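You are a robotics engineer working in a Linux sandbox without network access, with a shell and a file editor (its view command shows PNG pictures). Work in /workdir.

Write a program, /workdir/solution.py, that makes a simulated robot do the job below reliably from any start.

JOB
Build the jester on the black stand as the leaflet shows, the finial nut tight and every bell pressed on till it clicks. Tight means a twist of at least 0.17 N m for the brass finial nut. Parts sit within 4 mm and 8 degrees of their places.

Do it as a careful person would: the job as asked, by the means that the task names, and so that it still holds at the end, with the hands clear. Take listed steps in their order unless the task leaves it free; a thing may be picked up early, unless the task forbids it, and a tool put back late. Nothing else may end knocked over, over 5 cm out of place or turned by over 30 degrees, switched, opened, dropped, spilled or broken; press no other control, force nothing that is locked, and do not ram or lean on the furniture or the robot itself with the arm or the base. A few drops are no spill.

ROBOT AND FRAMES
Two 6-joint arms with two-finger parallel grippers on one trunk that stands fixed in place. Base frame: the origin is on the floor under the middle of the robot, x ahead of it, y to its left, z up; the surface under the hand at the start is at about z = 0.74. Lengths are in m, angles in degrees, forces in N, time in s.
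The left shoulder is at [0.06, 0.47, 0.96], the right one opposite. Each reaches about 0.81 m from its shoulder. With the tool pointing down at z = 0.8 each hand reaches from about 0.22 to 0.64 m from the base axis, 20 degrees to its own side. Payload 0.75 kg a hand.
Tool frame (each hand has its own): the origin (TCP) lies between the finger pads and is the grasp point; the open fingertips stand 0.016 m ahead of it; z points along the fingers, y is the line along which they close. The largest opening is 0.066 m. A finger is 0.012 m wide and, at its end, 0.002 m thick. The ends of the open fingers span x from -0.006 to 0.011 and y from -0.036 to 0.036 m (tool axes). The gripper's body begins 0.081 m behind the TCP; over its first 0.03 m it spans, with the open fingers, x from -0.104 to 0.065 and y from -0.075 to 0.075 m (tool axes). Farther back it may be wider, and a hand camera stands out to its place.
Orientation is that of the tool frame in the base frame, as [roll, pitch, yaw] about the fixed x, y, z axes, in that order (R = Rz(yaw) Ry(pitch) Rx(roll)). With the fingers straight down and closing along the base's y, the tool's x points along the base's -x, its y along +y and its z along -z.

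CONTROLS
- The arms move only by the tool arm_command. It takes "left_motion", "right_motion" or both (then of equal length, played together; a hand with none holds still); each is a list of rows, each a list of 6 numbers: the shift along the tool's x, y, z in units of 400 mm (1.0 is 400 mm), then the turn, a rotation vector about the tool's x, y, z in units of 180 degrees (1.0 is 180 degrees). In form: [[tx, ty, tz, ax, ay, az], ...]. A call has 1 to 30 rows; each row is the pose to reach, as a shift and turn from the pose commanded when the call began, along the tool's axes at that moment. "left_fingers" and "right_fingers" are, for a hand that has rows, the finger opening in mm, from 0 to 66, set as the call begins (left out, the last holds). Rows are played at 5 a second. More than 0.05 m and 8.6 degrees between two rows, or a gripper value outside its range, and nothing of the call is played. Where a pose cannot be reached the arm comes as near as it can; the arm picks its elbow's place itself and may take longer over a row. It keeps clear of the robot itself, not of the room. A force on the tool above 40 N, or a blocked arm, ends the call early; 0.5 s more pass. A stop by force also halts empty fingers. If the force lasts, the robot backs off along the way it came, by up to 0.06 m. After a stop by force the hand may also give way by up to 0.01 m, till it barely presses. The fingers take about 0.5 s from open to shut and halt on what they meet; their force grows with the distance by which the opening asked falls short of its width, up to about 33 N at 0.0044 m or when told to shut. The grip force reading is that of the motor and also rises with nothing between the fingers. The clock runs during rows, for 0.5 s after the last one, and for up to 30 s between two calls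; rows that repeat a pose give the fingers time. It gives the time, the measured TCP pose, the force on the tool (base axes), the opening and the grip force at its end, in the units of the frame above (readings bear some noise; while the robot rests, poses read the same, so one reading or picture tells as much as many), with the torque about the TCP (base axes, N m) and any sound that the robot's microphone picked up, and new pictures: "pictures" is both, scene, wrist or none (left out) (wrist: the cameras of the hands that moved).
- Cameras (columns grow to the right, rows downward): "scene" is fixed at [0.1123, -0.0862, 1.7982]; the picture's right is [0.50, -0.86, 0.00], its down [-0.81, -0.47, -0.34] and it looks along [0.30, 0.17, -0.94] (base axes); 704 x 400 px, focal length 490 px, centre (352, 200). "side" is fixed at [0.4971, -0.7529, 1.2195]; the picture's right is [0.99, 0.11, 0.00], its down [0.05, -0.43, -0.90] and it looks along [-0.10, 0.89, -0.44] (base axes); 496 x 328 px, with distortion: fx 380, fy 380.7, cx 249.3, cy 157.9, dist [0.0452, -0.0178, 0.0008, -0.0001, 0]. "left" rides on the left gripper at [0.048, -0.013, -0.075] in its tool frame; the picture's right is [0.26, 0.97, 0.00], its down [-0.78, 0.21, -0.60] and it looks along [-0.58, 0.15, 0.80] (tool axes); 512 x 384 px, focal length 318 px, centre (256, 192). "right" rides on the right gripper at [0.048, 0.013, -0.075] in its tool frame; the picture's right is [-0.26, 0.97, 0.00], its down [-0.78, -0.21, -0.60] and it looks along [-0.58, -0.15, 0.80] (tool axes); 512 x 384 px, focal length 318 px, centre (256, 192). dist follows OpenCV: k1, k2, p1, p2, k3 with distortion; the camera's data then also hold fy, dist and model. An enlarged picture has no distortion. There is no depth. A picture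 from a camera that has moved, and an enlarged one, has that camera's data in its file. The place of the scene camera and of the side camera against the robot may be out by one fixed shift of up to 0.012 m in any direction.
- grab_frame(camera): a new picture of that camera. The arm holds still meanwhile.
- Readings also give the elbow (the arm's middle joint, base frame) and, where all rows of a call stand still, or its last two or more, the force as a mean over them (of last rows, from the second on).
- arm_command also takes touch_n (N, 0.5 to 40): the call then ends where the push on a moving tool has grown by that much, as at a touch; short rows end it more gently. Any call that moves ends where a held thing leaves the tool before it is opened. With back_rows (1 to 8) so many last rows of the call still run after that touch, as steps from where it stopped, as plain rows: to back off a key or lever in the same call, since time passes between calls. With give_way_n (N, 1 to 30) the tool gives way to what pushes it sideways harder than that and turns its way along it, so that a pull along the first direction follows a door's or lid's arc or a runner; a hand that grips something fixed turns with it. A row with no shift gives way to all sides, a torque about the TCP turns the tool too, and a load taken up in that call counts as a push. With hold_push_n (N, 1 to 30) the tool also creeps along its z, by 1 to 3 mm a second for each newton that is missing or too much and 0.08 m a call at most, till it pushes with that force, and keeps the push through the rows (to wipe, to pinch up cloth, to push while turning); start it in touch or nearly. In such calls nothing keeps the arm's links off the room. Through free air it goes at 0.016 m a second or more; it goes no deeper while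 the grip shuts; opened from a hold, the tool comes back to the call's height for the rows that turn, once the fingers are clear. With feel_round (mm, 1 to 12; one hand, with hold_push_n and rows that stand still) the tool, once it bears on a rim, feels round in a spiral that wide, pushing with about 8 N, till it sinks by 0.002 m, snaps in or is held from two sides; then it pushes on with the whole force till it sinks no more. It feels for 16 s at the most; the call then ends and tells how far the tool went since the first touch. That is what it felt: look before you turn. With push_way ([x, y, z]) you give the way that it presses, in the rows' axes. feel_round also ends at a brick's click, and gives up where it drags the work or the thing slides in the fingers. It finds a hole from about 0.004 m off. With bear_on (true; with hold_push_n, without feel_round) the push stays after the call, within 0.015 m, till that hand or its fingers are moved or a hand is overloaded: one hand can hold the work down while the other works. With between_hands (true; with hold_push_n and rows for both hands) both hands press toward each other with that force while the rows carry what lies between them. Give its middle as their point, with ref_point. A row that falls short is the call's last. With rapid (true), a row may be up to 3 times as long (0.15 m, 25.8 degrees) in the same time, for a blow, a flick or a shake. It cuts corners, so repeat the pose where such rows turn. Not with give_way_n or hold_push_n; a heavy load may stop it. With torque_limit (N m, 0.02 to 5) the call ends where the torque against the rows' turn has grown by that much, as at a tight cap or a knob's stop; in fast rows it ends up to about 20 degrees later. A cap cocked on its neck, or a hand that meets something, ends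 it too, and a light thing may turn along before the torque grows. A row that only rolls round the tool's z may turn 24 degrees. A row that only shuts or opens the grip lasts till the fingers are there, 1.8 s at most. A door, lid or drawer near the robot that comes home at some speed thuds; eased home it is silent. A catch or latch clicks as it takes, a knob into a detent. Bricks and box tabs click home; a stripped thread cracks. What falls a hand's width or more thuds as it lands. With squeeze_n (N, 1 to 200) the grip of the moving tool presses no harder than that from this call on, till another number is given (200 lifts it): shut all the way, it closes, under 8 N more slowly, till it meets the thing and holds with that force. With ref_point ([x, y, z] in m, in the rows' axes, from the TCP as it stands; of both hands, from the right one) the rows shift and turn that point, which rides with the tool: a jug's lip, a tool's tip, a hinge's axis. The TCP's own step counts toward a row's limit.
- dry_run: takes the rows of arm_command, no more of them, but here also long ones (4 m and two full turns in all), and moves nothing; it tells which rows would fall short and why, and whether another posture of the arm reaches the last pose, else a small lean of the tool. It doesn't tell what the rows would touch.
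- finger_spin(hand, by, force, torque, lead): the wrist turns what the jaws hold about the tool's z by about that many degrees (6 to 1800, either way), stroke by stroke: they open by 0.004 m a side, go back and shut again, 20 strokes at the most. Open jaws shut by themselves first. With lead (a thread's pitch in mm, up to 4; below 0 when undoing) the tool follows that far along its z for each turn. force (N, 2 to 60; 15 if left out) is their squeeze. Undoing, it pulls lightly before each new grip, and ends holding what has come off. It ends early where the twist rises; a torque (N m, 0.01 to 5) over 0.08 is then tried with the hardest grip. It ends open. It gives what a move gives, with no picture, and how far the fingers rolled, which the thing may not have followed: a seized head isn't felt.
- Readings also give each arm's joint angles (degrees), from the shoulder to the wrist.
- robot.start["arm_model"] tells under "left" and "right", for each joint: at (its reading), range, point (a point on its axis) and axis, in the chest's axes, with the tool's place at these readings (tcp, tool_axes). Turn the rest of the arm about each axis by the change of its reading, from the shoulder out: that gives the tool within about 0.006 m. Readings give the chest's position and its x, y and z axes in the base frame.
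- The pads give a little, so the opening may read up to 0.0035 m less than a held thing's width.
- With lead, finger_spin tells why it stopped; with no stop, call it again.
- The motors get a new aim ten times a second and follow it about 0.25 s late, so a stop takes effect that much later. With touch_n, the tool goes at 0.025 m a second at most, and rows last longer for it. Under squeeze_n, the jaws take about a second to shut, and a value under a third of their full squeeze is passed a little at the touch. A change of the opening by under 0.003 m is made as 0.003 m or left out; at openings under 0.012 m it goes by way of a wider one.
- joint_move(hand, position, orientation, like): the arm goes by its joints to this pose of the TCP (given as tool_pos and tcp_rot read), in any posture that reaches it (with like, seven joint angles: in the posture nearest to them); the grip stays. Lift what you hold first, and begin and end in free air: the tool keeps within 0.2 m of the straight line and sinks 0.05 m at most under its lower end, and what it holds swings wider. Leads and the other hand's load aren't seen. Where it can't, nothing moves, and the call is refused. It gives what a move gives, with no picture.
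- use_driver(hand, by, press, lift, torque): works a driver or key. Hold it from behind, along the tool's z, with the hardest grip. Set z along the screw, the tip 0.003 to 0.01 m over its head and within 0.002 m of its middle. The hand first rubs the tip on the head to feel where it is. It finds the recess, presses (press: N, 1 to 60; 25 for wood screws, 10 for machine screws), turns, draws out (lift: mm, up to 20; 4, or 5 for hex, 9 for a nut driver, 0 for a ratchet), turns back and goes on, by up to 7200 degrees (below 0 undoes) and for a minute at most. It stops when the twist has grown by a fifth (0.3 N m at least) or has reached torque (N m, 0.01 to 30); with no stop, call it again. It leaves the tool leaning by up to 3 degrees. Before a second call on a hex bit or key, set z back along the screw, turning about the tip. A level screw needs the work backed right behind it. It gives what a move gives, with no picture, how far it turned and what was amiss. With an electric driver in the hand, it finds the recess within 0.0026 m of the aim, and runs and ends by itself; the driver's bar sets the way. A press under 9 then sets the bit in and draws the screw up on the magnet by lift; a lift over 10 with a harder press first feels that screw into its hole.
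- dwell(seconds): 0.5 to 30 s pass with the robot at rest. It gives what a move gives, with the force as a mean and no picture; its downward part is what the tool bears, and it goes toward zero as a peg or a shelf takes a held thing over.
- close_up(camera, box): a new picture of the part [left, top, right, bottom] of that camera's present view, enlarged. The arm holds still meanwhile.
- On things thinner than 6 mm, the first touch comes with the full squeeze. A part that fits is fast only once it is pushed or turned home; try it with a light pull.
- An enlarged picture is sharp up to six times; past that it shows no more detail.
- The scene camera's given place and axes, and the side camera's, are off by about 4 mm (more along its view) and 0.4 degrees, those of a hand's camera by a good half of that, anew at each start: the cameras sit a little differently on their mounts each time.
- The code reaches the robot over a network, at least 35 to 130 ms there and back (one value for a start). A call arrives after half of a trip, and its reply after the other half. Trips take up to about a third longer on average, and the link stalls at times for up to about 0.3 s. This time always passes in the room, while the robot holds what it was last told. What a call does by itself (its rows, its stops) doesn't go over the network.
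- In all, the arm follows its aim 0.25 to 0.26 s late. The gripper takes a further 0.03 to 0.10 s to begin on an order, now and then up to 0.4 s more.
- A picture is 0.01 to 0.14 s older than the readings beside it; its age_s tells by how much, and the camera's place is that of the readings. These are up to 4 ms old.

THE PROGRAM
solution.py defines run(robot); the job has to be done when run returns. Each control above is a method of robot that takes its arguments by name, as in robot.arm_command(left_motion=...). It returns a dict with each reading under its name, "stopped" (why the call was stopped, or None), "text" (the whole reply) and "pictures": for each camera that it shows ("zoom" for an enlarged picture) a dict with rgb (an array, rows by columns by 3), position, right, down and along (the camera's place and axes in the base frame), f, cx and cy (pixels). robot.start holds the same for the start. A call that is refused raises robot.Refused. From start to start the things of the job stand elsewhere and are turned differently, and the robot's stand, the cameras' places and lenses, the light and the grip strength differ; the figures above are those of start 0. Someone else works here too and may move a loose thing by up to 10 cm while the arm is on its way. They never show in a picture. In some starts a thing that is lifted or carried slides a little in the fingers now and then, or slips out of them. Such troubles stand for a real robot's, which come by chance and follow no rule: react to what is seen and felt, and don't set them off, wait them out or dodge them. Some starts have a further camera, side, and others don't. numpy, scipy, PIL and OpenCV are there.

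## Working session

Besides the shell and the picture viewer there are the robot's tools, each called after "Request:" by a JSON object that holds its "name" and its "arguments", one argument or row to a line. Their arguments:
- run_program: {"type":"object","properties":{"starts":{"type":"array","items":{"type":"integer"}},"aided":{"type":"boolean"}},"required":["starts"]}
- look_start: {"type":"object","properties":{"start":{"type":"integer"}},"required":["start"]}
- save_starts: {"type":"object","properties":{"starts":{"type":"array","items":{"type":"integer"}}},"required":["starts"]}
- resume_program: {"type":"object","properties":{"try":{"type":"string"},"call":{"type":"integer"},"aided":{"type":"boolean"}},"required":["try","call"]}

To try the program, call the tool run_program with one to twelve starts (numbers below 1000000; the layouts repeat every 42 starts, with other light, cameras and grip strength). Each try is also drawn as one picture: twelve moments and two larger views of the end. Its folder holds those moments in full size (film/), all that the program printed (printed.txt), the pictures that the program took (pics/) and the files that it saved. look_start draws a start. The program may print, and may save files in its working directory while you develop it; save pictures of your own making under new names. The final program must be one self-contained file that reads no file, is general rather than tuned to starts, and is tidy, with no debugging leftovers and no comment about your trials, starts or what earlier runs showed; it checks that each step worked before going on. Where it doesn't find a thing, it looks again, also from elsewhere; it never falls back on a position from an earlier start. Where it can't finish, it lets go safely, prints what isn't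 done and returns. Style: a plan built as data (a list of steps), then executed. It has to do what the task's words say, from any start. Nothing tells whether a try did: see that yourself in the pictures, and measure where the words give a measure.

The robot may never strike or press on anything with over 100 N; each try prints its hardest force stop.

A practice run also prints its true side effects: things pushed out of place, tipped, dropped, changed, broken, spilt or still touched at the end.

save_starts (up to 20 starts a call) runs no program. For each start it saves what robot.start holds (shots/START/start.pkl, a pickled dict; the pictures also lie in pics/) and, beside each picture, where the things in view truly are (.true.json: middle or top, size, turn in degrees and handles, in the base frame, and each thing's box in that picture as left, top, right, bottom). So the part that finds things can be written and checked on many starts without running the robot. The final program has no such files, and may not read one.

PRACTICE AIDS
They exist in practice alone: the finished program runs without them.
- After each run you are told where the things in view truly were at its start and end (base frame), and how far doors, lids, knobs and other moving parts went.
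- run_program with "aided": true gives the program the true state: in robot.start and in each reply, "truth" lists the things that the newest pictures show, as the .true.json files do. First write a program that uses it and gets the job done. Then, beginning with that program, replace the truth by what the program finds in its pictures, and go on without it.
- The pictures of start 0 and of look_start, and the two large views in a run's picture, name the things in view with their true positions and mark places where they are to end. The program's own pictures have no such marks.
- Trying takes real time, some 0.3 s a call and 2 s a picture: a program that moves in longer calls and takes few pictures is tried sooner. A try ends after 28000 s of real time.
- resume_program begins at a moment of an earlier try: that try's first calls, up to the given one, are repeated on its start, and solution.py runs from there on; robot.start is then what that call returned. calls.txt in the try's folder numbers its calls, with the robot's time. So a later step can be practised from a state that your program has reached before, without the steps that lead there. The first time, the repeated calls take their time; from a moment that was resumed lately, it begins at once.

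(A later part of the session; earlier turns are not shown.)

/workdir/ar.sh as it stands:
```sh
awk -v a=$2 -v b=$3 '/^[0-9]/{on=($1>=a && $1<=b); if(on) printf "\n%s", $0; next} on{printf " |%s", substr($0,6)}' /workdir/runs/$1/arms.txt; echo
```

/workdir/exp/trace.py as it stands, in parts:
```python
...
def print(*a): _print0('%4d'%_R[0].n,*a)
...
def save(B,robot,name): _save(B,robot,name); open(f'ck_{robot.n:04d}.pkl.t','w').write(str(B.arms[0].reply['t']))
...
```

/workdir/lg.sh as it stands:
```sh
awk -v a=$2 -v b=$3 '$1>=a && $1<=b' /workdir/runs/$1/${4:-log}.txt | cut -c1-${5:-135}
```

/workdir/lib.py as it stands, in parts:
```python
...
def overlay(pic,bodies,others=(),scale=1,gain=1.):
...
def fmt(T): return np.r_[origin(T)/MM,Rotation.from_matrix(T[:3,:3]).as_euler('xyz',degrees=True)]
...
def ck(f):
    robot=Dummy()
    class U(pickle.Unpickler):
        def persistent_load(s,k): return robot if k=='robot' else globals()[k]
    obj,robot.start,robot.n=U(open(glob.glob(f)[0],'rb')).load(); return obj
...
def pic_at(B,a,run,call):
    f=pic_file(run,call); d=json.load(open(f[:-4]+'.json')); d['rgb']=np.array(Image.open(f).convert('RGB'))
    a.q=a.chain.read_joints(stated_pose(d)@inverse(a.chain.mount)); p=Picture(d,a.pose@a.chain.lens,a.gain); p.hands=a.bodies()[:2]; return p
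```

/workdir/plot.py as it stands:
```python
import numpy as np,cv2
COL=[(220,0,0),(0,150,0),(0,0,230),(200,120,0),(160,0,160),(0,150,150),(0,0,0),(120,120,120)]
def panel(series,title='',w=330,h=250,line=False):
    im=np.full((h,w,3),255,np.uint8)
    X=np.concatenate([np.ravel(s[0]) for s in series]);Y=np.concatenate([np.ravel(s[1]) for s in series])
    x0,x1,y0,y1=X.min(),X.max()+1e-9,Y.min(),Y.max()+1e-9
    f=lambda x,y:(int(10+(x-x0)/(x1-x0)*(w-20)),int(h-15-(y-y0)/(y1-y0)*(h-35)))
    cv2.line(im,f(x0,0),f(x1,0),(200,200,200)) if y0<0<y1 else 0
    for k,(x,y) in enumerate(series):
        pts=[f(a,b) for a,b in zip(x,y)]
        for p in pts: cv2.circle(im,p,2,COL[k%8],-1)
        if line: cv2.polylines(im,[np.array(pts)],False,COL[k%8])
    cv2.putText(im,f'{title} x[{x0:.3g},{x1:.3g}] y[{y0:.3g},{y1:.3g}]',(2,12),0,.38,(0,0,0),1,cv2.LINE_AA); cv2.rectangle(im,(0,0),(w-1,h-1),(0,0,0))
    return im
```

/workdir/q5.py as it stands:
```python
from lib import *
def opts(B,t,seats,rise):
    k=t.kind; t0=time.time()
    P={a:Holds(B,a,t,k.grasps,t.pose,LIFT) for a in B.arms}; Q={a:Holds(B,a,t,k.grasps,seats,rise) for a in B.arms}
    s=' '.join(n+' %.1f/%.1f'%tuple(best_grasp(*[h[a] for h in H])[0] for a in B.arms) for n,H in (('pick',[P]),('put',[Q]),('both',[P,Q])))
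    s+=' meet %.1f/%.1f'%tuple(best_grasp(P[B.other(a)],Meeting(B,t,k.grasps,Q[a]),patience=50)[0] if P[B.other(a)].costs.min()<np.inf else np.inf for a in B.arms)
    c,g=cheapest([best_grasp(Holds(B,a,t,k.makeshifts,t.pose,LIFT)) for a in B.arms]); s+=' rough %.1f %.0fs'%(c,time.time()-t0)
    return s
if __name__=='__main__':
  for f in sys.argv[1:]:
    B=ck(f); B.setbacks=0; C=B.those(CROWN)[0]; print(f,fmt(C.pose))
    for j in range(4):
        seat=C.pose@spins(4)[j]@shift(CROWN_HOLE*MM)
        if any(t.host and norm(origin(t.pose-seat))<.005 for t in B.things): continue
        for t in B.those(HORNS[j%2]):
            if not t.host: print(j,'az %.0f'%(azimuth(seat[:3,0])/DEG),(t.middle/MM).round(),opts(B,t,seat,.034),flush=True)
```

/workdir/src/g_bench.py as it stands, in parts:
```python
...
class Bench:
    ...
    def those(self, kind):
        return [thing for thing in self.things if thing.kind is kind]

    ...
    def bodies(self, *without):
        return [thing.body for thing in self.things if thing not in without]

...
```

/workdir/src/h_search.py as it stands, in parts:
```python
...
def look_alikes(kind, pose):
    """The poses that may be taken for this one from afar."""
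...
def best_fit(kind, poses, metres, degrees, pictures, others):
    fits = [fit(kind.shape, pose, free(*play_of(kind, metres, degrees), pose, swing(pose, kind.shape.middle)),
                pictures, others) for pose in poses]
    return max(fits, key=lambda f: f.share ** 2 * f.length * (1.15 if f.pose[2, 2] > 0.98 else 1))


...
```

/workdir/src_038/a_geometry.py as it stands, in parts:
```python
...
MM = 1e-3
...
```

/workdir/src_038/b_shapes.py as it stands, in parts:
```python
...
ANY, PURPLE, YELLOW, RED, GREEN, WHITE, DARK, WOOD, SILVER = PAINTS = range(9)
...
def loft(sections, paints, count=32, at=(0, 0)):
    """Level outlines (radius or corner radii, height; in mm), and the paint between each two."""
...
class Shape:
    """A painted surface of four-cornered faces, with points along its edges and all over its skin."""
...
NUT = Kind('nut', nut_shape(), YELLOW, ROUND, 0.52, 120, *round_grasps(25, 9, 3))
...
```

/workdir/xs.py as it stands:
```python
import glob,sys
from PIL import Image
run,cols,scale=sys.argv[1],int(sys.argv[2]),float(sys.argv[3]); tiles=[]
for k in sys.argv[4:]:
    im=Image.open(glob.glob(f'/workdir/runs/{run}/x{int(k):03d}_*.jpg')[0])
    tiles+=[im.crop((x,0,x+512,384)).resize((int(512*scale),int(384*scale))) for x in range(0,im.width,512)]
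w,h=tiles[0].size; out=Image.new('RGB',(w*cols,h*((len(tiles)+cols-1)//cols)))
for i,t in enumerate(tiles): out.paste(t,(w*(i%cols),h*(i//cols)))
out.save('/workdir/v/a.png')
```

```bash
cd /workdir && cp -r src src_039 && cat lib.py ed.py; cat exp/dev0.py | cut -c1-220; ls runs/039_start17/pics | sed -n '1,12p'; ls runs/039_start17/ck*s.pkl; cat mk.sh; cat mock.py | cut -c1-200
```

```text
import glob,pickle,sys,time,os
for _f in sorted(glob.glob('/workdir/src/?_*.py')): exec(compile(open(_f).read(),_f,'exec'))
from mont import mont
from plot import panel
from PIL import Image
np.set_printoptions(linewidth=200,suppress=True,precision=2)
def load(f): return pickle.load(open(f,'rb'))
def readpose(r,h): return frame(Rotation.from_euler('xyz',r[h+'_tcp_rot'],degrees=True).as_rotvec(),r[h+'_tool_pos'])
def overlay(pic,bodies,others=(),scale=1,gain=1.):
    im=np.clip(pic.rgb*gain,0,255).astype(np.uint8).copy()
    if scale!=1: im=cv2.resize(im,None,fx=scale,fy=scale,interpolation=cv2.INTER_CUBIC)
    for i,(sh,po) in enumerate(bodies):
        e=Edges(pic,sh,po,list(others)+[b for j,b in enumerate(bodies) if j!=i],1.2*MM)
        b,m=e.pulls(np.zeros(len(e.uv)),0.25*MM)
        for (u,v),w in zip(e.uv,b):
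            cv2.circle(im,(int(((u+.5)*scale-.5)*16),int(((v+.5)*scale-.5)*16)),14,(0,255,0) if w>.3 else (255,0,255),-1,cv2.LINE_AA,4)
    return im
def fmt(T): return np.r_[origin(T)/MM,Rotation.from_matrix(T[:3,:3]).as_euler('xyz',degrees=True)]
def sub(f,a,b):
    s=open(f).read(); assert a in s,(f,a); open(f,'w').write(s.replace(a,b))
class Dummy: pass
def ck(f):
    robot=Dummy()
    class U(pickle.Unpickler):
        def persistent_load(s,k): return robot if k=='robot' else globals()[k]
    obj,robot.start,robot.n=U(open(glob.glob(f)[0],'rb')).load(); return obj
def survey_data(n):
    B,out,ds=ck(f'/workdir/runs/017_start{n}/ck_*'); pics=[]
    for side,q,q2,d in out:
        a=B.arms[side=='right']; a.q=q; B.other(a).q=q2
        p=Picture(d,a.pose@a.chain.lens,a.gain); p.hands=a.bodies()[:2]+B.other(a).bodies(); pics.append(p)
    return B,pics
STARTS=[0,1,2,4,7,9,10,12,14,16,17]
def view_data(n):
    B,out=ck(sorted(glob.glob(f'/workdir/runs/018_start{n}/ck_*'))[-1]); res=[]
    for i,g,ps in out:
        for p in ps: p.rgb=(p.data['rgb']*g).astype(np.float32)
        res.append((B.things[i],ps[:2],ps[2:]))
    return B,res
VS=[1,2,7,9,12,16,19]
import json
def run_pics(B,run,lo,hi):
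    out=[]
    for f in sorted(glob.glob(f'/workdir/runs/{run}/pics/*_*.png')):
        b=os.path.basename(f)[:-4]; k,side=int(b.split('_')[0]),b.split('_')[1]
        if lo<=k<=hi and side in ('left','right'):
            d=json.load(open(f[:-4]+'.json')); d['rgb']=np.array(Image.open(f).convert('RGB')); a=B.arms[side=='right']
            q=a.chain.read_joints(stated_pose(d)@inverse(a.chain.mount)); p=Picture(d,a.chain.predict(q)[0],a.gain); p.hands=a.bodies(q,.066)[:2]+B.other(a).bodies(); p.k=k; out.append(p)
    return out
def pic_file(run,call):
    L=[l.split() for l in open(f'/workdir/runs/{run}/calls.txt')]; ks=[int(l[0]) for l in L if l[3] in('grab_frame','close_up')]
    fs=sorted(glob.glob(f'/workdir/runs/{run}/pics/*.png'),key=lambda f:int(os.path.basename(f).split('_')[0]))
    return fs[ks.index(max(k for k in ks if k<=call))-len(ks)]
def pic_at(B,a,run,call):
    f=pic_file(run,call); d=json.load(open(f[:-4]+'.json')); d['rgb']=np.array(Image.open(f).convert('RGB'))
    a.q=a.chain.read_joints(stated_pose(d)@inverse(a.chain.mount)); p=Picture(d,a.pose@a.chain.lens,a.gain); p.hands=a.bodies()[:2]; return p
def sub(f,a,b):
    import glob
    f=glob.glob(f'/workdir/src/{f}_*.py')[0] if len(f)==1 else f
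    s=open(f).read(); assert s.count(a)==1,(f,a,s.count(a)); open(f,'w').write(s.replace(a,b))
def cut(f,a,b,new):
    import glob
    f=glob.glob(f'/workdir/src/{f}_*.py')[0] if len(f)==1 else f
    s=open(f).read(); i=s.index(a); j=s.index(b,i) if b else len(s); open(f,'w').write(s[:i]+new+s[j:])
import re,pickle,builtins,time,os,traceback
from PIL import Image
np.set_printoptions(linewidth=200,suppress=True,precision=2)
_lf=open('log.txt','w')
def print(*a): builtins.print(*a,file=_lf,flush=True)
def fmt(T): return np.r_[origin(T)/MM,Rotation.from_matrix(T[:3,:3]).as_euler('xyz',degrees=True)]
U6=np.array([MM]*3+[DEG]*3)
class Spy:
    def __init__(s,r): s.r=r; s.n=0; s.truth=[]; s.start=r.start; s.Refused=r.Refused
    def __getattr__(s,k):
        def f(**a):
            s.n+=1; o=getattr(s.r,k)(**a); s.truth=o.get('truth') or s.truth
            for l in o['text'].split('\n'):
                if re.search('heard|sound|click|thud|crack|stopped|left the|slip',l,re.I): print('   >>',s.n,l[:200])
            return o
        return f
_k=[0]
def show(name,pics,bodies,others=()):
    ims=[]
    for pic in pics:
        im=np.clip(pic.rgb,0,255).astype(np.uint8).copy()
        for i,(sh,po) in enumerate(bodies):
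            e=Edges(pic,sh,po,list(others)+[b for j,b in enumerate(bodies) if j!=i],1.2*MM)
            b,m=e.pulls(np.zeros(len(e.uv)),0.25*MM)
            for (u,v),w in zip(e.uv,b): cv2.circle(im,(int(u*16),int(v*16)),14,(0,255,0) if w>.3 else (255,0,255),-1,cv2.LINE_AA,4)
        cv2.putText(im,f'{_k[0]} {name}',(4,18),0,.6,(255,255,0),2); ims.append(cv2.resize(im,(512,384)))
    Image.fromarray(np.hstack(ims)).save(f'x{_k[0]:03d}_{name.split()[0]}.jpg',quality=90); _k[0]+=1
class _P(pickle.Pickler):
    def persistent_id(s,o):
        if isinstance(o,Spy): return 'robot'
        if isinstance(o,(Kind,Shape,type)):
            for k,v in globals().items():
                if v is o: return k
def save(obj,robot,name):
    with open(f'ck_{robot.n:04d}{"s"*(name=="setback")}.pkl','wb') as f: _P(f).dump((obj,robot.start,robot.n))
    print('CHECKPOINT',robot.n,name)
def restore(robot):
    import glob
    t=robot.start['t']
    for f in sorted(glob.glob('/workdir/runs/*/ck_*.pkl'),key=os.path.getmtime,reverse=True):
        if RESUME in f:
            class U(pickle.Unpickler):
                def persistent_load(s,k): return robot if k=='robot' else globals()[k]
            obj,robot.start,robot.n=U(open(f,'rb')).load(); return obj
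000_left.json
000_left.png
000_right.json
000_right.png
000_scene.json
000_scene.png
000_side.json
000_side.png
009_scene.json
009_scene.png
012_left.json
012_left.png
runs/039_start17/ck_0146s.pkl
runs/039_start17/ck_0698s.pkl
runs/039_start17/ck_0781s.pkl
runs/039_start17/ck_0793s.pkl
runs/039_start17/ck_0969s.pkl
runs/039_start17/ck_1084s.pkl
runs/039_start17/ck_1142s.pkl
runs/039_start17/ck_1224s.pkl
runs/039_start17/ck_1305s.pkl
runs/039_start17/ck_1385s.pkl
runs/039_start17/ck_1514s.pkl
runs/039_start17/ck_1643s.pkl
for n in "$@"; do timeout 560 python3 mock.py runs/036_start$n/ck_006?.pkl > m$n.txt 2>&1; done
from lib import *
import lib,traceback
G=lib.__dict__
class Mock:
    class Refused(Exception): pass
    def __init__(s,B): s.B=B; s.start=B.robot.start; s.n=0; s.w=.02
    def reply(s):
        s.n+=1; return {'stopped':None}
    def pic(s,camera,key,box=None):
        s.n+=1; a=s.B.arms[camera=='right']; d=dict(s.start['pictures'][camera]); T=a.chain.tool(a.q,true=False)@a.chain.mount
        d.update(right=T[:3,0],down=T[:3,1],along=T[:3,2],position=T[:3,3]); return {'pictures':{key:d}}
    def grab_frame(s,camera): return s.pic(camera,camera)
    def close_up(s,camera,box): return s.pic(camera,'zoom')
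def play(s,aims,opening=None,**o):
    R=s.robot; R.n+=1; aims=s.paced([s.aim]+list(aims),.045,8*DEG); assert np.isfinite(aims).all(); s.aim=aims[-1]; s.q=s.aim-s.lag
    if opening is not None: s.width=min(max(opening,R.w*(opening==0)),.066)
    if s.held: s.held.pose=s.pose@s.grip
    if sys._getframe(2).f_code.co_name=='press_bell' and sys._getframe(2).f_locals['force']>10: s.heard='snap'
Arm.play=play; Arm.take_aim=lambda s:s.robot.reply()
G['fit']=lambda sh,p,*a,**k: Fit(p,np.eye(6),.7,.1)
G['best_fit']=lambda k,ps,*a: Fit(ps[0],np.eye(6),.7,.1)
G['look_alikes']=lambda k,p:[p]
G['locate_on_grid']=lambda *a:None
G['slit_poses']=lambda a,p:[a.pose@a.grip]
def wrap(n,f):
    o=G[n]
    def g(*a,**k): f(*a); return o(*a,**k)
    G[n]=g
def co(B,a,t,g,*x): B.robot.w=g.width-.002; T=t.pose@g.frame; print('\n ',a.side[0],t.kind.name,'lean %.0f'%(np.arccos(-T[2,2])/DEG),end='',flush=True)
wrap('close_on',co); wrap('set_down',lambda *a:print(' SET DOWN',end='')); wrap('hand_over',lambda *a:print(" PASS",end=""))
_tb=Guide.take_bearings
def tb(s):
    _tb(s)
    if s.height>.01:
        m=carry(s.host.pose,s.place.mouth); v=m-origin(s.arm.pose@s.arm.chain.lens); print(' put lean %.0f'%(np.arccos(-s.arm.pose[2,2])/DEG),end='')
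        for q in s.vantages: w=m-origin(s.bench.other(s.arm).chain.predict(q)[0]); print(' witness az %.0f el %.0f d %.2f'%(wrapped(azimuth(v)-azimuth(w))/DEG,np.arcsin(-unit(w)[2])/DEG,norm(w)),end='
Guide.take_bearings=tb
_t=Turner.turn
def tt(s,a,p):
    r=_t(s,a,p)
    if np.size(a)>1: s.nut.pose=shift(-LEAD*np.ptp(a)*Z)@s.nut.pose
    return .3*(p>5)
Turner.turn=tt
def lk(s): return s.nut.pose[2,3]-s.crown.pose[2,3]-.022,0
Turner.look=lk
def fs(B,p): G['follow_face'](B,p) if 0 else None
G['survey']=G['measure_stand']=lambda B:None
import q5,q6
for k in ('Holds','Meeting','best_grasp'): setattr(q5,k,G[k])
_sd=G['set_down']
def sd(B,a,*x):
    t=a.held; _sd(B,a,*x); print(' at',(t.middle/MM).round(),q5.opts(B,t,x[0].poses,x[0].rise) if x and x[0] and t.kind in HORNS else '',end='')
G['set_down']=sd
_ri=Setback.__init__
def si(s,*a):
    _ri(s,*a); print('\n    [',' < '.join(f'{f.name}:{f.lineno}' for f in traceback.extract_stack()[-2:-8:-1] if f.name!='g'),']',end='')
Setback.__init__=si
def go(B):
    R=Mock(B); B.robot=R; B.dice=np.random.default_rng(0); B.setbacks=0
    for a in B.arms: a.robot=R
    if os.environ.get('TIP'):
        for t in B.things:
            if t.kind in BELLS: t.pose=shift(np.r_[t.middle[:2],MAT_Z+.0095])@turn(Z,B.dice.random()*6.28)@turn(X,float(os.environ['TIP'])*DEG)@shift(-t.kind.shape.middle)
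    G['Bench']=type('B',(),{'__new__':lambda c,r:B,'park':Bench.park}); t0=time.time(); G['run'](R); print('\ncalls',R.n,'%.0fs'%(time.time()-t0)); G['Bench']=Bench
if __name__=='__main__':
    for f in sys.argv[1:]: print('=====',f); go(ck(f))
```

```bash
cd /workdir && sed -n 122,131p src/b_shapes.py; sed -n '1126,1143p' runs/039_start17/calls.txt | cut -c1-80; cat > u1.py <<'E'
from lib import *
run='039_start17'
def closeups(run,call):
    L=[l.split() for l in open(f'/workdir/runs/{run}/calls.txt')]
    return [int(l[0]) for l in L if l[3]=='close_up' and int(l[0])<=call][-2:]
if __name__=='__main__':
    B=ck(f'runs/{run}/ck_1084s.pkl'); a=B.arms[0]; t=B.those(NUT)[0]
    shapes={'old':NUT.shape}
    for r,h in ((10.4,2.2),(10.0,2.2),(10.8,2.0),(10.4,1.6)):
        shapes[r,h]=Shape(loft([(0.01, 8),(3.0,8), (3.1, 0), (r, 0), (12.5, h), (12.5, 13.7), (4.8, 17.3), (6.5, 21.6), (4, 25.7), (0.01, 26.8)], YELLOW), grain=1.5 * MM)
    ims=[]
    for call in (896,950,1097,1142,1224,1305):
        ps=[pic_at(B,a,run,c) for c in closeups(run,call)]
        NUT.lean=150
        out=[]
        for k,sh in shapes.items():
            NUT.shape=sh
            f=best_fit(NUT,look_alikes(NUT,t.pose) if k=='old' else [f.pose],2.5*MM,12,ps,B.bodies(t)); out.append('%.2f'%f.share)
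            if k==(10.4,2.2): ims+=[overlay(p,[(sh,f.pose)]) for p in ps]
        print(call,out,fmt(f.pose))
    Image.fromarray(np.vstack([np.hstack([cv2.resize(i,(384,288)) for i in ims[k:k+4]]) for k in (0,4,8)])).save('v/a.png')
E
python3 u1.py
```

```text
def crown_shape():
    band = bored([(29.4, 0), (29.5, 2.5), (30.1, 18.2), (30.2, 20.4), (28.6, 22)], [YELLOW, ANY, YELLOW, RED, RED], 48)
    hole = [(square(8.5), 22.02), (square(8.4), 22.02), (0.01, 22.02)]
    return Shape(band, *[loft(hole, [RED, DARK], 8, at) for at in ring_of(CROWN_HOLE[0], 4)])


def nut_shape():
    sections = [(0.01, 0), (11.3, 0), (12.5, 2.2), (12.5, 13.7), (4.8, 17.3), (6.5, 21.6), (4, 25.7), (0.01, 26.8)]
    return Shape(loft(sections, YELLOW), grain=1.5 * MM)
1126 2106.4 s close_up
1127 2112.5 s arm_command
1128 2113.3 s joint_move
1129 2113.4 s grab_frame
1130 2113.6 s close_up
1131 2118.9 s arm_command
1132 2119.7 s joint_move
1133 2119.8 s grab_frame
1134 2120.0 s close_up
1135 2126.0 s arm_command
1136 2126.9 s joint_move
1137 2127.1 s grab_frame
1138 2127.2 s close_up
1139 2132.3 s arm_command
1140 2133.1 s joint_move
1141 2133.3 s grab_frame
1142 2133.4 s close_up
1143 2137.1 s arm_command
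896 ['0.37', '0.37', '0.41', '0.36', '0.33'] [ 382.66  396.61  765.75 -174.17   51.17  -90.56]
950 ['0.33', '0.36', '0.41', '0.34', '0.31'] [ 391.35  396.81  766.67 -175.55   50.3   -60.99]
1097 ['0.43', '0.43', '0.46', '0.42', '0.37'] [ 396.6   409.06  766.98 -169.23   49.61   28.14]
1142 ['0.30', '0.38', '0.47', '0.33', '0.34'] [376.1  410.04 766.17 169.28  54.79 151.47]
1224 ['0.29', '0.38', '0.48', '0.37', '0.33'] [ 376.24  410.2   766.51 -166.32   49.63 -178.67]
1305 ['0.32', '0.36', '0.45', '0.32', '0.30'] [375.56 410.19 766.76 169.07  53.18 150.78]
```

View /workdir/v/a.png

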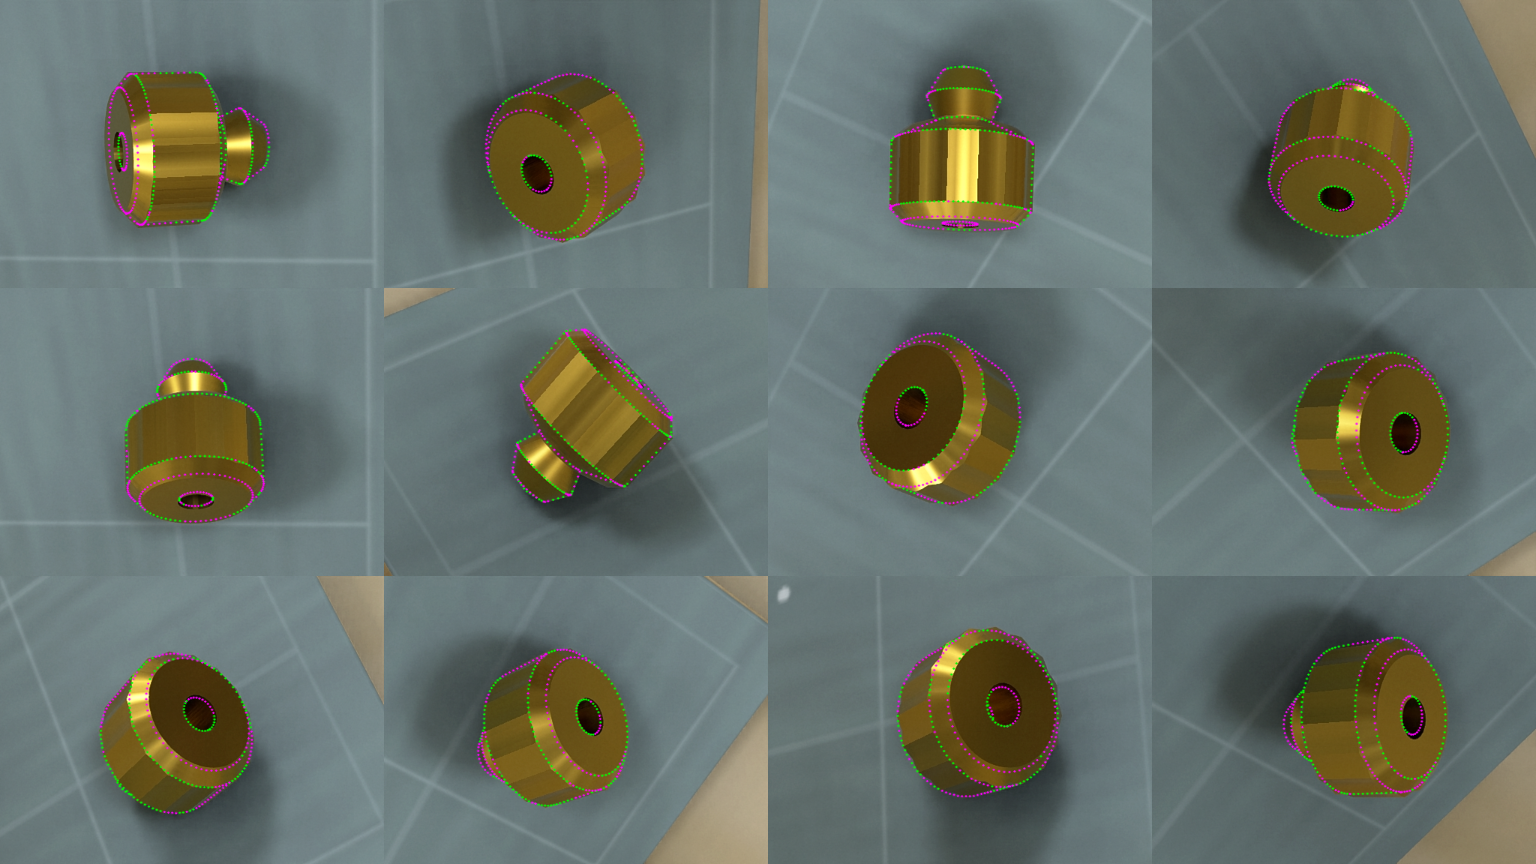

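```bash
cd /workdir && sed -i 's/for r,h in .*/for r,h,o in ((10,2.2,2.9),(9.8,2.4,2.9),(10,2.5,2.9),(9.8,2.7,2.9),(10,2.5,3.3)):/; s/shapes\[r,h\]=.*/shapes[r,h,o]=Shape(loft([(0.01, 8),(o-.05,8), (o, 0), (r, 0), (12.5, h), (12.5, 13.7), (4.8, 17.3), (6.5, 21.6), (4, 25.7), (0.01, 26.8)], [ANY,ANY]+[YELLOW]*7), grain=1.5 * MM)/; /Image.from/d' u1.py && python3 u1.py
```

```text
896 ['0.37', '0.41', '0.39', '0.41', '0.35', '0.43'] [ 381.8   396.44  768.67 -174.46   52.53  -90.34]
950 ['0.33', '0.40', '0.40', '0.40', '0.37', '0.42'] [ 390.83  396.75  768.59 -175.29   52.72  -60.67]
1097 ['0.43', '0.46', '0.47', '0.47', '0.41', '0.46'] [ 396.1   408.95  769.02 -167.7    51.91   28.89]
1142 ['0.30', '0.46', '0.45', '0.48', '0.43', '0.53'] [375.41 410.35 768.31 171.22  52.64 151.93]
1224 ['0.29', '0.46', '0.46', '0.49', '0.44', '0.53'] [ 375.23  410.46  768.27 -165.03   51.03 -178.17]
1305 ['0.32', '0.44', '0.42', '0.46', '0.41', '0.51'] [375.14 410.37 768.08 170.9   51.89 151.1 ]
```

```bash
cd /workdir && grep "INJ stand" runs/039*/log.txt | cut -c10-120; python3 xs.py 039_start45 4 0.6 38 40 186 264 334 336
```

```text
start45/log.txt:  69 INJ stand ruff [-35.0 15.0 0.0] -0 error [0.9 -0.9 0.0 0.0 0.0 -15.0] cpu 2
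start45/log.txt: 228 INJ stand bells [-58.4 -20.7 0.0] -15 error [-58.4 -20.7 0.0 0.0 0.0 -15.5] cpu 3
start45/log.txt: 775 INJ stand nut [36.3 17.0 0.0] 55 error [36.3 17.0 0.0 -0.0 -0.0 -125.1] cpu 10
start45/log.txt:1236 INJ stand horn [48.6 -2.6 0.0] -17 error [48.6 -2.6 0.0 0.2 0.0 163.1] cpu 10
start45/log.txt:1631 INJ stand bellg [59.3 24.5 0.0] 44 error [59.3 24.5 0.0 -0.2 -0.0 -135.7] cpu 13
start46/log.txt:  69 INJ stand ruff [-35.0 15.0 0.0] -0 error [1.6 0.3 -0.0 0.0 0.0 25.0] cpu 2
start46/log.txt: 235 INJ stand bells [-58.4 -20.7 0.0] -15 error [-58.4 -20.7 0.0 0.0 0.0 -15.5] cpu 3
start46/log.txt: 766 INJ stand nut [36.3 17.0 0.0] 55 error [36.3 17.0 0.0 -0.0 -0.0 -125.1] cpu 9
start46/log.txt:1265 INJ stand horn [-48.6 9.6 0.0] 48 error [-48.6 9.6 0.0 -0.1 0.2 -132.1] cpu 11
start46/log.txt:1600 INJ stand bellg [-33.0 -10.2 0.0] 30 error [-33.0 -10.2 0.0 -0.1 0.2 -150.2] cpu 14
start47/log.txt:  69 INJ stand ruff [-35.0 15.0 0.0] -0 error [2.2 -1.0 0.0 0.0 0.0 55.0] cpu 1
start47/log.txt: 217 INJ stand bells [-57.5 48.9 0.0] -17 error [-0.1 -0.3 0.0 -0.0 -0.0 2.8] cpu 3
start49/log.txt:  69 INJ stand ruff [-35.0 15.0 0.0] -0 error [1.2 -0.2 0.0 0.0 0.0 15.0] cpu 2
start49/log.txt: 203 INJ stand bells [-58.4 -20.7 0.0] -15 error [-58.4 -20.7 0.0 0.0 0.0 -15.5] cpu 5
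start49/log.txt: 659 INJ stand nut [24.8 -53.5 0.0] -46 error [24.8 -53.5 0.0 0.0 0.0 44.0] cpu 12
start49/log.txt:1165 INJ stand horn [-52.5 11.9 0.0] -64 error [-52.5 11.9 0.0 -0.0 -0.0 -63.6] cpu 12
start49/log.txt:1470 INJ stand bellg [-23.4 -45.3 0.0] -60 error [-23.4 -45.3 0.0 0.0 0.0 30.1] cpu 11
start53/log.txt:  69 INJ stand ruff [-35.0 15.0 0.0] -0 error [0.5 -0.1 0.0 0.0 0.0 70.0] cpu 2
start53/log.txt: 224 INJ stand bells [-57.5 48.9 0.0] -17 error [-57.5 48.9 0.0 0.0 0.0 -16.6] cpu 3
start53/log.txt: 922 INJ stand nut [37.3 -41.4 0.0] -33 error [37.3 -41.4 0.0 0.0 0.0 -33.3] cpu 9
start53/log.txt:1360 INJ stand horn [58.4 -17.0 0.0] 63 error [58.4 -17.0 0.0 -0.0 -0.0 -27.1] cpu 10
start53/log.txt:1870 INJ stand bellg [37.3 -27.9 0.0] -2 error [37.3 -27.9 0.0 0.0 0.0 87.5] cpu 12
start54/log.txt:  69 INJ stand ruff [-35.0 15.0 0.0] -0 error [1.7 -0.6 0.0 0.0 0.0 55.0] cpu 2
start54/log.txt: 225 INJ stand bells [-57.5 48.9 0.0] -17 error [-0.3 0.1 0.0 0.0 0.0 5.7] cpu 3
start54/log.txt: 758 INJ stand nut [-32.4 4.0 0.0] -57 error [-32.4 4.0 0.0 -0.0 -0.0 -146.8] cpu 11
start54/log.txt:1250 INJ stand horn [29.4 -18.2 0.0] -32 error [29.4 -18.2 0.0 -0.0 -0.0 58.4] cpu 11
start54/log.txt:1642 INJ stand bellg [-30.3 1.9 0.0] 38 error [-30.3 1.9 0.0 0.0 0.0 -142.2] cpu 11
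```

View /workdir/v/a.png

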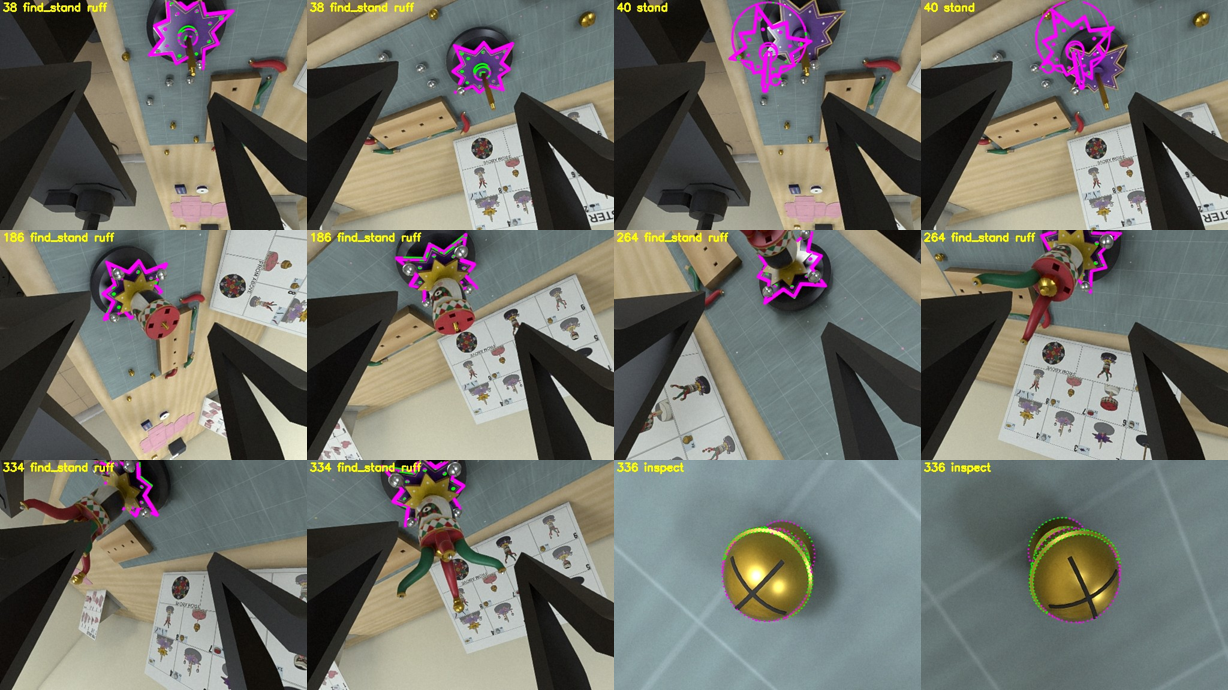

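```bash
cd /workdir && sh lg.sh 039_start44 703 1150 log 170 | grep -v "CHECK\|align" | head -70
```

```text
 703    follow_host crown 0.30 [-0.0 -0.9 0.9 -0.5 0.2 -0.2] #120
 703    is_seated nut 0.36 [-0.2 0.1 1.1 0.2 -0.5 0.2] #121
 704 Done: set the nut on the thread
 704 SCREW t 1283 real 1294
 713    follow_host crown 0.42 [0.7 -1.2 0.7 0.0 -0.5 -0.1] #122
 713    sight_host crown 0.60 [-0.5 0.7 0.5 0.0 -0.0 0.1] #123
 713    sight_host crown 0.60 [-0.4 0.8 0.5 0.0 -0.0 0.2] #124
 718    look nut 0.10 [0.0 0.0 0.1 0.0 0.0 0.0] #125
 718    look 135 lean 23 h 7.20 turned 0.3 yaw 40.3 [519.3 90.9 901.6] TRUE nut -161.0 crown -50.0 stand -50.0 #126
 731    look nut 0.11 [0.0 0.0 0.4 0.0 0.0 0.0] #127
 731    look 135 lean 23 h 7.62 turned -0.6 yaw 40.9 [517.7 92.2 902.1] TRUE nut 65.0 crown -49.0 stand -49.0 #128
 745    look nut 0.13 [0.0 0.0 -0.1 0.0 0.0 0.0] #129
 745    look 135 lean 23 h 7.50 turned 1.7 yaw 39.2 [515.6 92.1 901.9] TRUE nut -70.0 crown -51.0 stand -51.0 #130
 757    look nut 0.11 [0.0 0.0 -0.1 0.0 0.0 0.0] #131
 757    look 135 lean 23 h 7.41 turned -0.1 yaw 39.3 [515.9 92.0 901.8] TRUE nut 155.0 crown -51.0 stand -51.0 #132
 771    look nut 0.11 [0.0 0.0 -0.3 0.0 0.0 0.0] #133
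 771    look 135 lean 23 h 7.14 turned -0.0 yaw 39.3 [515.5 92.1 901.6] TRUE nut 20.0 crown -51.0 stand -51.0 #134
 785    look nut 0.10 [0.0 0.0 -0.4 0.0 0.0 0.0] #135
 785    look 135 lean 23 h 6.74 turned -0.4 yaw 39.8 [515.6 91.5 901.2] TRUE nut -115.0 crown -50.0 stand -50.0 #136
 796    look nut 0.11 [0.0 0.0 -0.2 0.0 0.0 0.0] #137
 796    look 135 lean 23 h 6.55 turned -0.0 yaw 39.8 [515.5 91.6 901.0] TRUE nut 110.0 crown -50.0 stand -50.0 #138
 807    look nut 0.11 [0.0 0.0 -0.5 0.0 0.0 0.0] #139
 807    look 135 lean 23 h 6.09 turned 0.2 yaw 39.6 [515.3 91.2 900.5] TRUE nut -25.0 crown -51.0 stand -51.0 #140
 821    look nut 0.11 [0.0 0.0 -0.4 0.0 0.0 0.0] #141
 821    look 135 lean 23 h 5.64 turned 0.0 yaw 39.6 [515.5 91.2 900.1] TRUE nut -159.0 crown -51.0 stand -51.0 #142
 835    look nut 0.11 [0.0 0.0 -0.3 0.0 0.0 0.0] #143
 835    look 135 lean 23 h 5.32 turned -0.1 yaw 39.6 [515.2 91.2 899.8] TRUE nut 65.0 crown -51.0 stand -51.0 #144
 849    look nut 0.11 [0.0 0.0 -0.3 0.0 0.0 0.0] #145
 849    look 135 lean 23 h 4.98 turned 0.7 yaw 38.9 [514.4 91.0 899.4] TRUE nut -70.0 crown -51.0 stand -51.0 #146
 859    look nut 0.11 [0.0 0.0 -0.4 0.0 0.0 0.0] #147
 859    look 135 lean 23 h 4.62 turned -0.0 yaw 38.9 [514.5 91.1 899.1] TRUE nut 155.0 crown -51.0 stand -51.0 #148
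 873    look nut 0.11 [0.0 0.0 -0.5 0.0 0.0 0.0] #149
 873    look 135 lean 23 h 4.14 turned 0.2 yaw 38.8 [514.1 90.8 898.6] TRUE nut 20.0 crown -51.0 stand -51.0 #150
 879 Setback: the fingers missed the nut
 879   free_hands
 885 SCREW t 1707 real 1789
 894    follow_host crown 0.31 [-0.3 -0.2 -0.8 0.5 0.5 0.5] #151
 894    sight_host crown 0.65 [-0.1 0.4 0.0 0.0 0.0 -0.0] #152
 894    sight_host crown 0.65 [-0.1 0.4 0.0 -0.0 -0.0 -0.0] #153
 899    look nut 0.10 [0.0 0.0 0.3 0.0 0.0 0.0] #154
 899    look 135 lean 23 h 4.40 turned -0.1 yaw 39.4 [513.5 91.6 898.0] TRUE nut 27.0 crown -51.0 stand -51.0 #155
 911    look nut 0.08 [0.0 0.0 -0.1 0.0 0.0 0.0] #156
 911    look 135 lean 23 h 4.30 turned 0.4 yaw 39.0 [513.0 91.8 897.9] TRUE nut -108.0 crown -52.0 stand -52.0 #157
 922    look nut 0.11 [0.0 0.0 -0.3 0.0 0.0 0.0] #158
 922    look 135 lean 23 h 3.96 turned 3.8 yaw 35.2 [508.6 90.6 897.6] TRUE nut 117.0 crown -55.0 stand -55.0 #159
 932    look nut 0.11 [0.0 0.0 -0.3 0.0 0.0 0.0] #160
 932    look 135 lean 23 h 3.69 turned 0.1 yaw 35.1 [508.6 90.6 897.3] TRUE nut -19.0 crown -56.0 stand -56.0 #161
 946    look nut 0.11 [0.0 0.0 -0.5 0.0 0.0 0.0] #162
 946    look 135 lean 23 h 3.20 turned 3.1 yaw 32.0 [505.4 89.7 896.8] TRUE nut -154.0 crown -59.0 stand -58.0 #163
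 959    look nut 0.10 [0.0 0.0 -0.3 0.0 0.0 0.0] #164
 959    look 135 lean 23 h 2.90 turned 0.3 yaw 31.7 [505.4 89.7 896.5] TRUE nut -178.0 crown -59.0 stand -58.0 #165
 972    look nut 0.10 [0.0 0.0 0.1 0.0 0.0 0.0] #166
 972    look 135 lean 23 h 2.98 turned 2.0 yaw 29.7 [503.1 89.0 896.6] TRUE nut 178.0 crown -61.0 stand -60.0 #167
 981    look nut 0.10 [0.0 0.0 -0.1 0.0 0.0 0.0] #168
 981    look 135 lean 23 h 2.89 turned 0.2 yaw 29.5 [503.5 89.1 896.5] TRUE nut 178.0 crown -61.0 stand -60.0 #169
 991    look nut 0.10 [0.0 0.0 0.0 0.0 0.0 0.0] #170
 991    look 135 lean 23 h 2.93 turned 0.3 yaw 29.2 [503.3 89.3 896.5] TRUE nut 177.0 crown -61.0 stand -61.0 #171
1004    look nut 0.11 [0.0 0.0 0.0 0.0 0.0 0.0] #172
1004    look 135 lean 23 h 2.98 turned 2.3 yaw 26.9 [501.0 88.9 896.6] TRUE nut 174.0 crown -64.0 stand -63.0 #173
1014    look nut 0.14 [0.0 0.0 -0.2 0.0 0.0 0.0] #174
1014    look 135 lean 23 h 2.79 turned 0.3 yaw 26.6 [500.7 89.2 896.4] TRUE nut 174.0 crown -64.0 stand -63.0 #175
1026    look nut 0.12 [0.0 0.0 0.1 0.0 0.0 0.0] #176
1026    look 135 lean 23 h 2.93 turned 0.2 yaw 26.4 [501.0 88.9 896.5] TRUE nut 173.0 crown -64.0 stand -63.0 #177
1038    look nut 0.12 [0.0 0.0 0.1 0.0 0.0 0.0] #178
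1038    look 135 lean 23 h 3.00 turned 0.2 yaw 26.1 [501.0 89.0 896.6] TRUE nut 173.0 crown -64.0 stand -63.0 #179
1047    look nut 0.11 [0.0 0.0 -0.0 0.0 0.0 0.0] #180
1047    look 135 lean 23 h 2.98 turned 0.4 yaw 25.7 [500.3 89.4 896.6] TRUE nut 172.0 crown -65.0 stand -64.0 #181
1060    look nut 0.10 [0.0 0.0 0.2 0.0 0.0 0.0] #182
1060    look 135 lean 23 h 3.13 turned 0.3 yaw 25.4 [500.1 89.7 896.7] TRUE nut 171.0 crown -65.0 stand -64.0 #183
1071    look nut 0.10 [0.0 0.0 -0.0 0.0 0.0 0.0] #184
```

```bash
cd /workdir && sh lg.sh 039_start44 1071 1400 log 170 | grep -v "CHECK\|align\|look nut" | head -40; sh ar.sh 039_start44 874 882 | cut -c1-170;  sh ar.sh 039_start44 975 981 | cut -c1-170; python3 xs.py 039_start44 3 0.7 121 126 150 155 171 179
```

```text
1071    look 135 lean 23 h 3.10 turned 0.3 yaw 25.1 [500.0 89.7 896.7] TRUE nut 171.0 crown -66.0 stand -64.0 #185
1083    look 135 lean 23 h 2.98 turned 0.1 yaw 25.0 [499.7 89.7 896.6] TRUE nut 170.0 crown -66.0 stand -64.0 #187
1083 Setback: the nut does not go down
1083   free_hands
1089 SCREW t 2183 real 2346
1098    follow_host crown 0.39 [0.7 -1.5 -0.2 -0.5 -0.1 -0.3] #188
1098    sight_host crown 0.64 [-0.3 0.3 0.4 -0.0 -0.0 -0.1] #189
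1098    sight_host crown 0.64 [-0.3 0.3 0.4 0.0 -0.0 -0.1] #190
1104    look 135 lean 15 h 2.66 turned -0.1 yaw 24.7 [500.1 89.1 896.5] TRUE nut 170.0 crown -66.0 stand -64.0 #192
1115    look 135 lean 15 h 2.45 turned 0.2 yaw 24.5 [500.0 89.1 896.2] TRUE nut 170.0 crown -66.0 stand -64.0 #194
1123    look 135 lean 15 h 2.44 turned 0.0 yaw 24.5 [499.2 89.3 896.2] TRUE nut 169.0 crown -66.0 stand -64.0 #196
1133    look 135 lean 15 h 2.55 turned 0.3 yaw 24.2 [498.6 89.6 896.3] TRUE nut 169.0 crown -66.0 stand -65.0 #198
1146    look 135 lean 15 h 2.45 turned 0.4 yaw 23.7 [498.3 89.8 896.2] TRUE nut 168.0 crown -67.0 stand -65.0 #200
1154    look 135 lean 15 h 2.61 turned 0.7 yaw 23.1 [498.3 89.7 896.4] TRUE nut 167.0 crown -67.0 stand -66.0 #202
1166    look 135 lean 15 h 2.42 turned 0.2 yaw 22.9 [498.1 89.8 896.2] TRUE nut 167.0 crown -67.0 stand -66.0 #204
1176    look 135 lean 15 h 2.39 turned 0.6 yaw 22.3 [497.9 89.9 896.2] TRUE nut 166.0 crown -68.0 stand -66.0 #206
1189    look 135 lean 15 h 2.20 turned 24.9 yaw -2.6 [497.0 89.4 896.0] TRUE nut 80.0 crown -93.0 stand -91.0 #208
1189 Setback: the nut does not go down
1189   free_hands
1195 SCREW t 2439 real 2729
1204    follow_host crown 0.43 [0.4 -0.8 -0.1 0.1 -0.2 0.1] #209
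1204    sight_host crown 0.72 [-0.3 0.1 0.3 0.0 -0.0 0.0] #210
1204    sight_host crown 0.73 [-0.3 0.1 0.3 -0.0 -0.0 0.0] #211
1209    look 135 lean 15 h 1.98 turned 0.2 yaw -2.7 [497.0 89.3 896.0] TRUE nut 80.0 crown -93.0 stand -91.0 #213
1222    look 135 lean 15 h 1.76 turned 42.2 yaw -44.8 [496.1 90.2 895.8] TRUE nut 21.0 crown -135.0 stand -133.0 #215
1241    feel 0 4 4 14 9 8 12 6 3 12 9 11 4 6 2 3
1256    feel 7 30 23 27 35 39 42
1257    look 135 lean 15 h 0.66 turned 0.1 yaw -44.9 [496.0 90.1 894.7] TRUE nut 21.0 crown -135.0 stand -133.0 #217
1257 The nut is tight with 0.33 N m
1269    follow_face [0.0 0.0 0.0 0.0 -0.0 0.0] #218
1270 Done: screw the nut tight
1270 FIT red horn t 2570 real 2922
1280    follow_rack rack 0.74 [-0.3 0.0 0.0 0.0 0.0 -0.2] #219
1280    inspect red horn 0.60 [665.8 -91.6 756.6] moved 0.3 tilt 90 #220
1280   relay
1280   take right red horn cost 3.6 w 17/25 lean 30 tilt 25 [-2.0 -3.2 8.6]
1285    close_on red horn 0.59 [-0.0 0.2 0.0 0.3 0.4 -0.2] #221
1293 Setback: the fingers missed the red horn
1293   free_hands
1299 FIT red horn t 2627 real 2977

874 l q [-48.95 54.56 31.91 23.81 90.09 -78.39] tip [514.3 91.2 903.5] F [15.2 -17.1 2.0] w 35.0 | settle goal-q [0.16 0.09 -0.51 -0.23 0.22 0.22] tipgoal [515.2 91.4 905
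875 l q [-48.79 54.49 31.76 23.62 90.34 -78.05] tip [514.6 92.3 904.8] F [6.3 -7.2 -2.0] w 35.0 | settle goal-q [0.00 0.16 -0.35 -0.04 -0.02 -0.12] tipgoal [515.2 91.4 90
876 l q [-48.71 54.31 31.60 23.49 90.09 -78.21] tip [515.9 91.4 907.4] F [13.8 -15.6 0.7] w 35.0 | settle goal-q [-0.08 0.34 -0.20 0.08 0.22 0.04] tipgoal [515.2 91.4 905
877 l q [-48.82 54.40 31.50 23.61 90.18 -78.21] tip [515.4 91.0 907.2] F [2.6 -3.2 -2.5] w 35.0 | settle goal-q [0.03 0.26 -0.10 -0.04 0.13 0.04] tipgoal [515.2 91.4 905.
878 l q [-48.81 54.40 30.30 23.64 90.93 -78.09] tip [516.1 90.5 913.7] F [10.3 -10.3 2.4] w 35.0 | settle goal-q [0.02 0.26 1.11 -0.06 -0.62 -0.09] tipgoal [515.2 91.4 90
879 l q [-49.02 53.43 30.35 23.77 90.88 -78.10] tip [515.4 88.5 923.5] F [-9.4 10.5 -2.0] w 0.0 | fingers goal-q [0.21 0.96 -0.06 -0.13 0.05 0.01] tipgoal [516.1 90.5 913
880 l q [-49.02 53.31 30.62 23.77 90.75 -78.15] tip [515.3 88.7 923.4] F [4.1 -4.6 1.4] w 0.0 | fingers goal-q [-0.01 0.13 -0.27 0.00 0.13 0.05] tipgoal [515.4 88.5 923.5
881 l q [-49.17 53.24 30.88 24.05 90.43 -78.27] tip [515.3 87.9 923.1] F [12.5 -15.2 8.2] w 9.9 | fingers goal-q [0.15 0.06 -0.27 -0.28 0.32 0.12] tipgoal [515.3 88.7 923
882 l q [-51.03 56.51 18.82 24.92 101.09 -75.61] tip [496.7 82.6 952.2] F [-6.1 7.4 -2.2] w 9.9 | glide goal-q [0.16 0.01 -0.82 -0.34 0.36 0.08] tipgoal [497.2 82.6 955.8

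975 l q [-34.96 48.01 44.91 -19.94 81.66 71.33] tip [503.1 89.4 900.9] F [-12.4 10.1 0.5] w 24.1 | turn goal-q [-0.16 0.13 -0.60 0.14 0.26 0.89] tipgoal [503.2 87.8 902.6
976 l q [-35.05 48.10 44.67 -19.63 81.84 71.33] tip [503.2 89.5 900.9] F [-5.7 4.8 -0.5] w 24.1 | fingers goal-q [0.08 -0.09 0.24 -0.32 -0.18 -0.00] tipgoal [503.1 89.4 9
977 l q [-35.02 48.11 44.69 -19.73 81.79 71.38] tip [503.3 89.4 900.8] F [4.9 -3.9 0.3] w 35.0 | fingers goal-q [-0.03 -0.01 -0.02 0.10 0.05 -0.05] tipgoal [503.2 89.5 90
978 l q [-49.13 44.72 50.21 22.36 76.77 -67.57] tip [503.4 89.7 904.9] F [-10.6 12.6 -2.3] w 35.0
979 l q [-49.80 51.57 37.42 23.74 87.93 -79.90] tip [503.6 89.5 904.5] F [-12.8 14.9 -3.3] w 35.0 | turn_back goal-q [0.07 0.16 -0.22 -0.05 0.06 -0.21] tipgoal [504.2 89.
980 l q [-49.81 51.90 36.81 23.76 88.37 -79.98] tip [503.7 89.4 904.4] F [-10.4 12.9 -2.5] w 35.0
```

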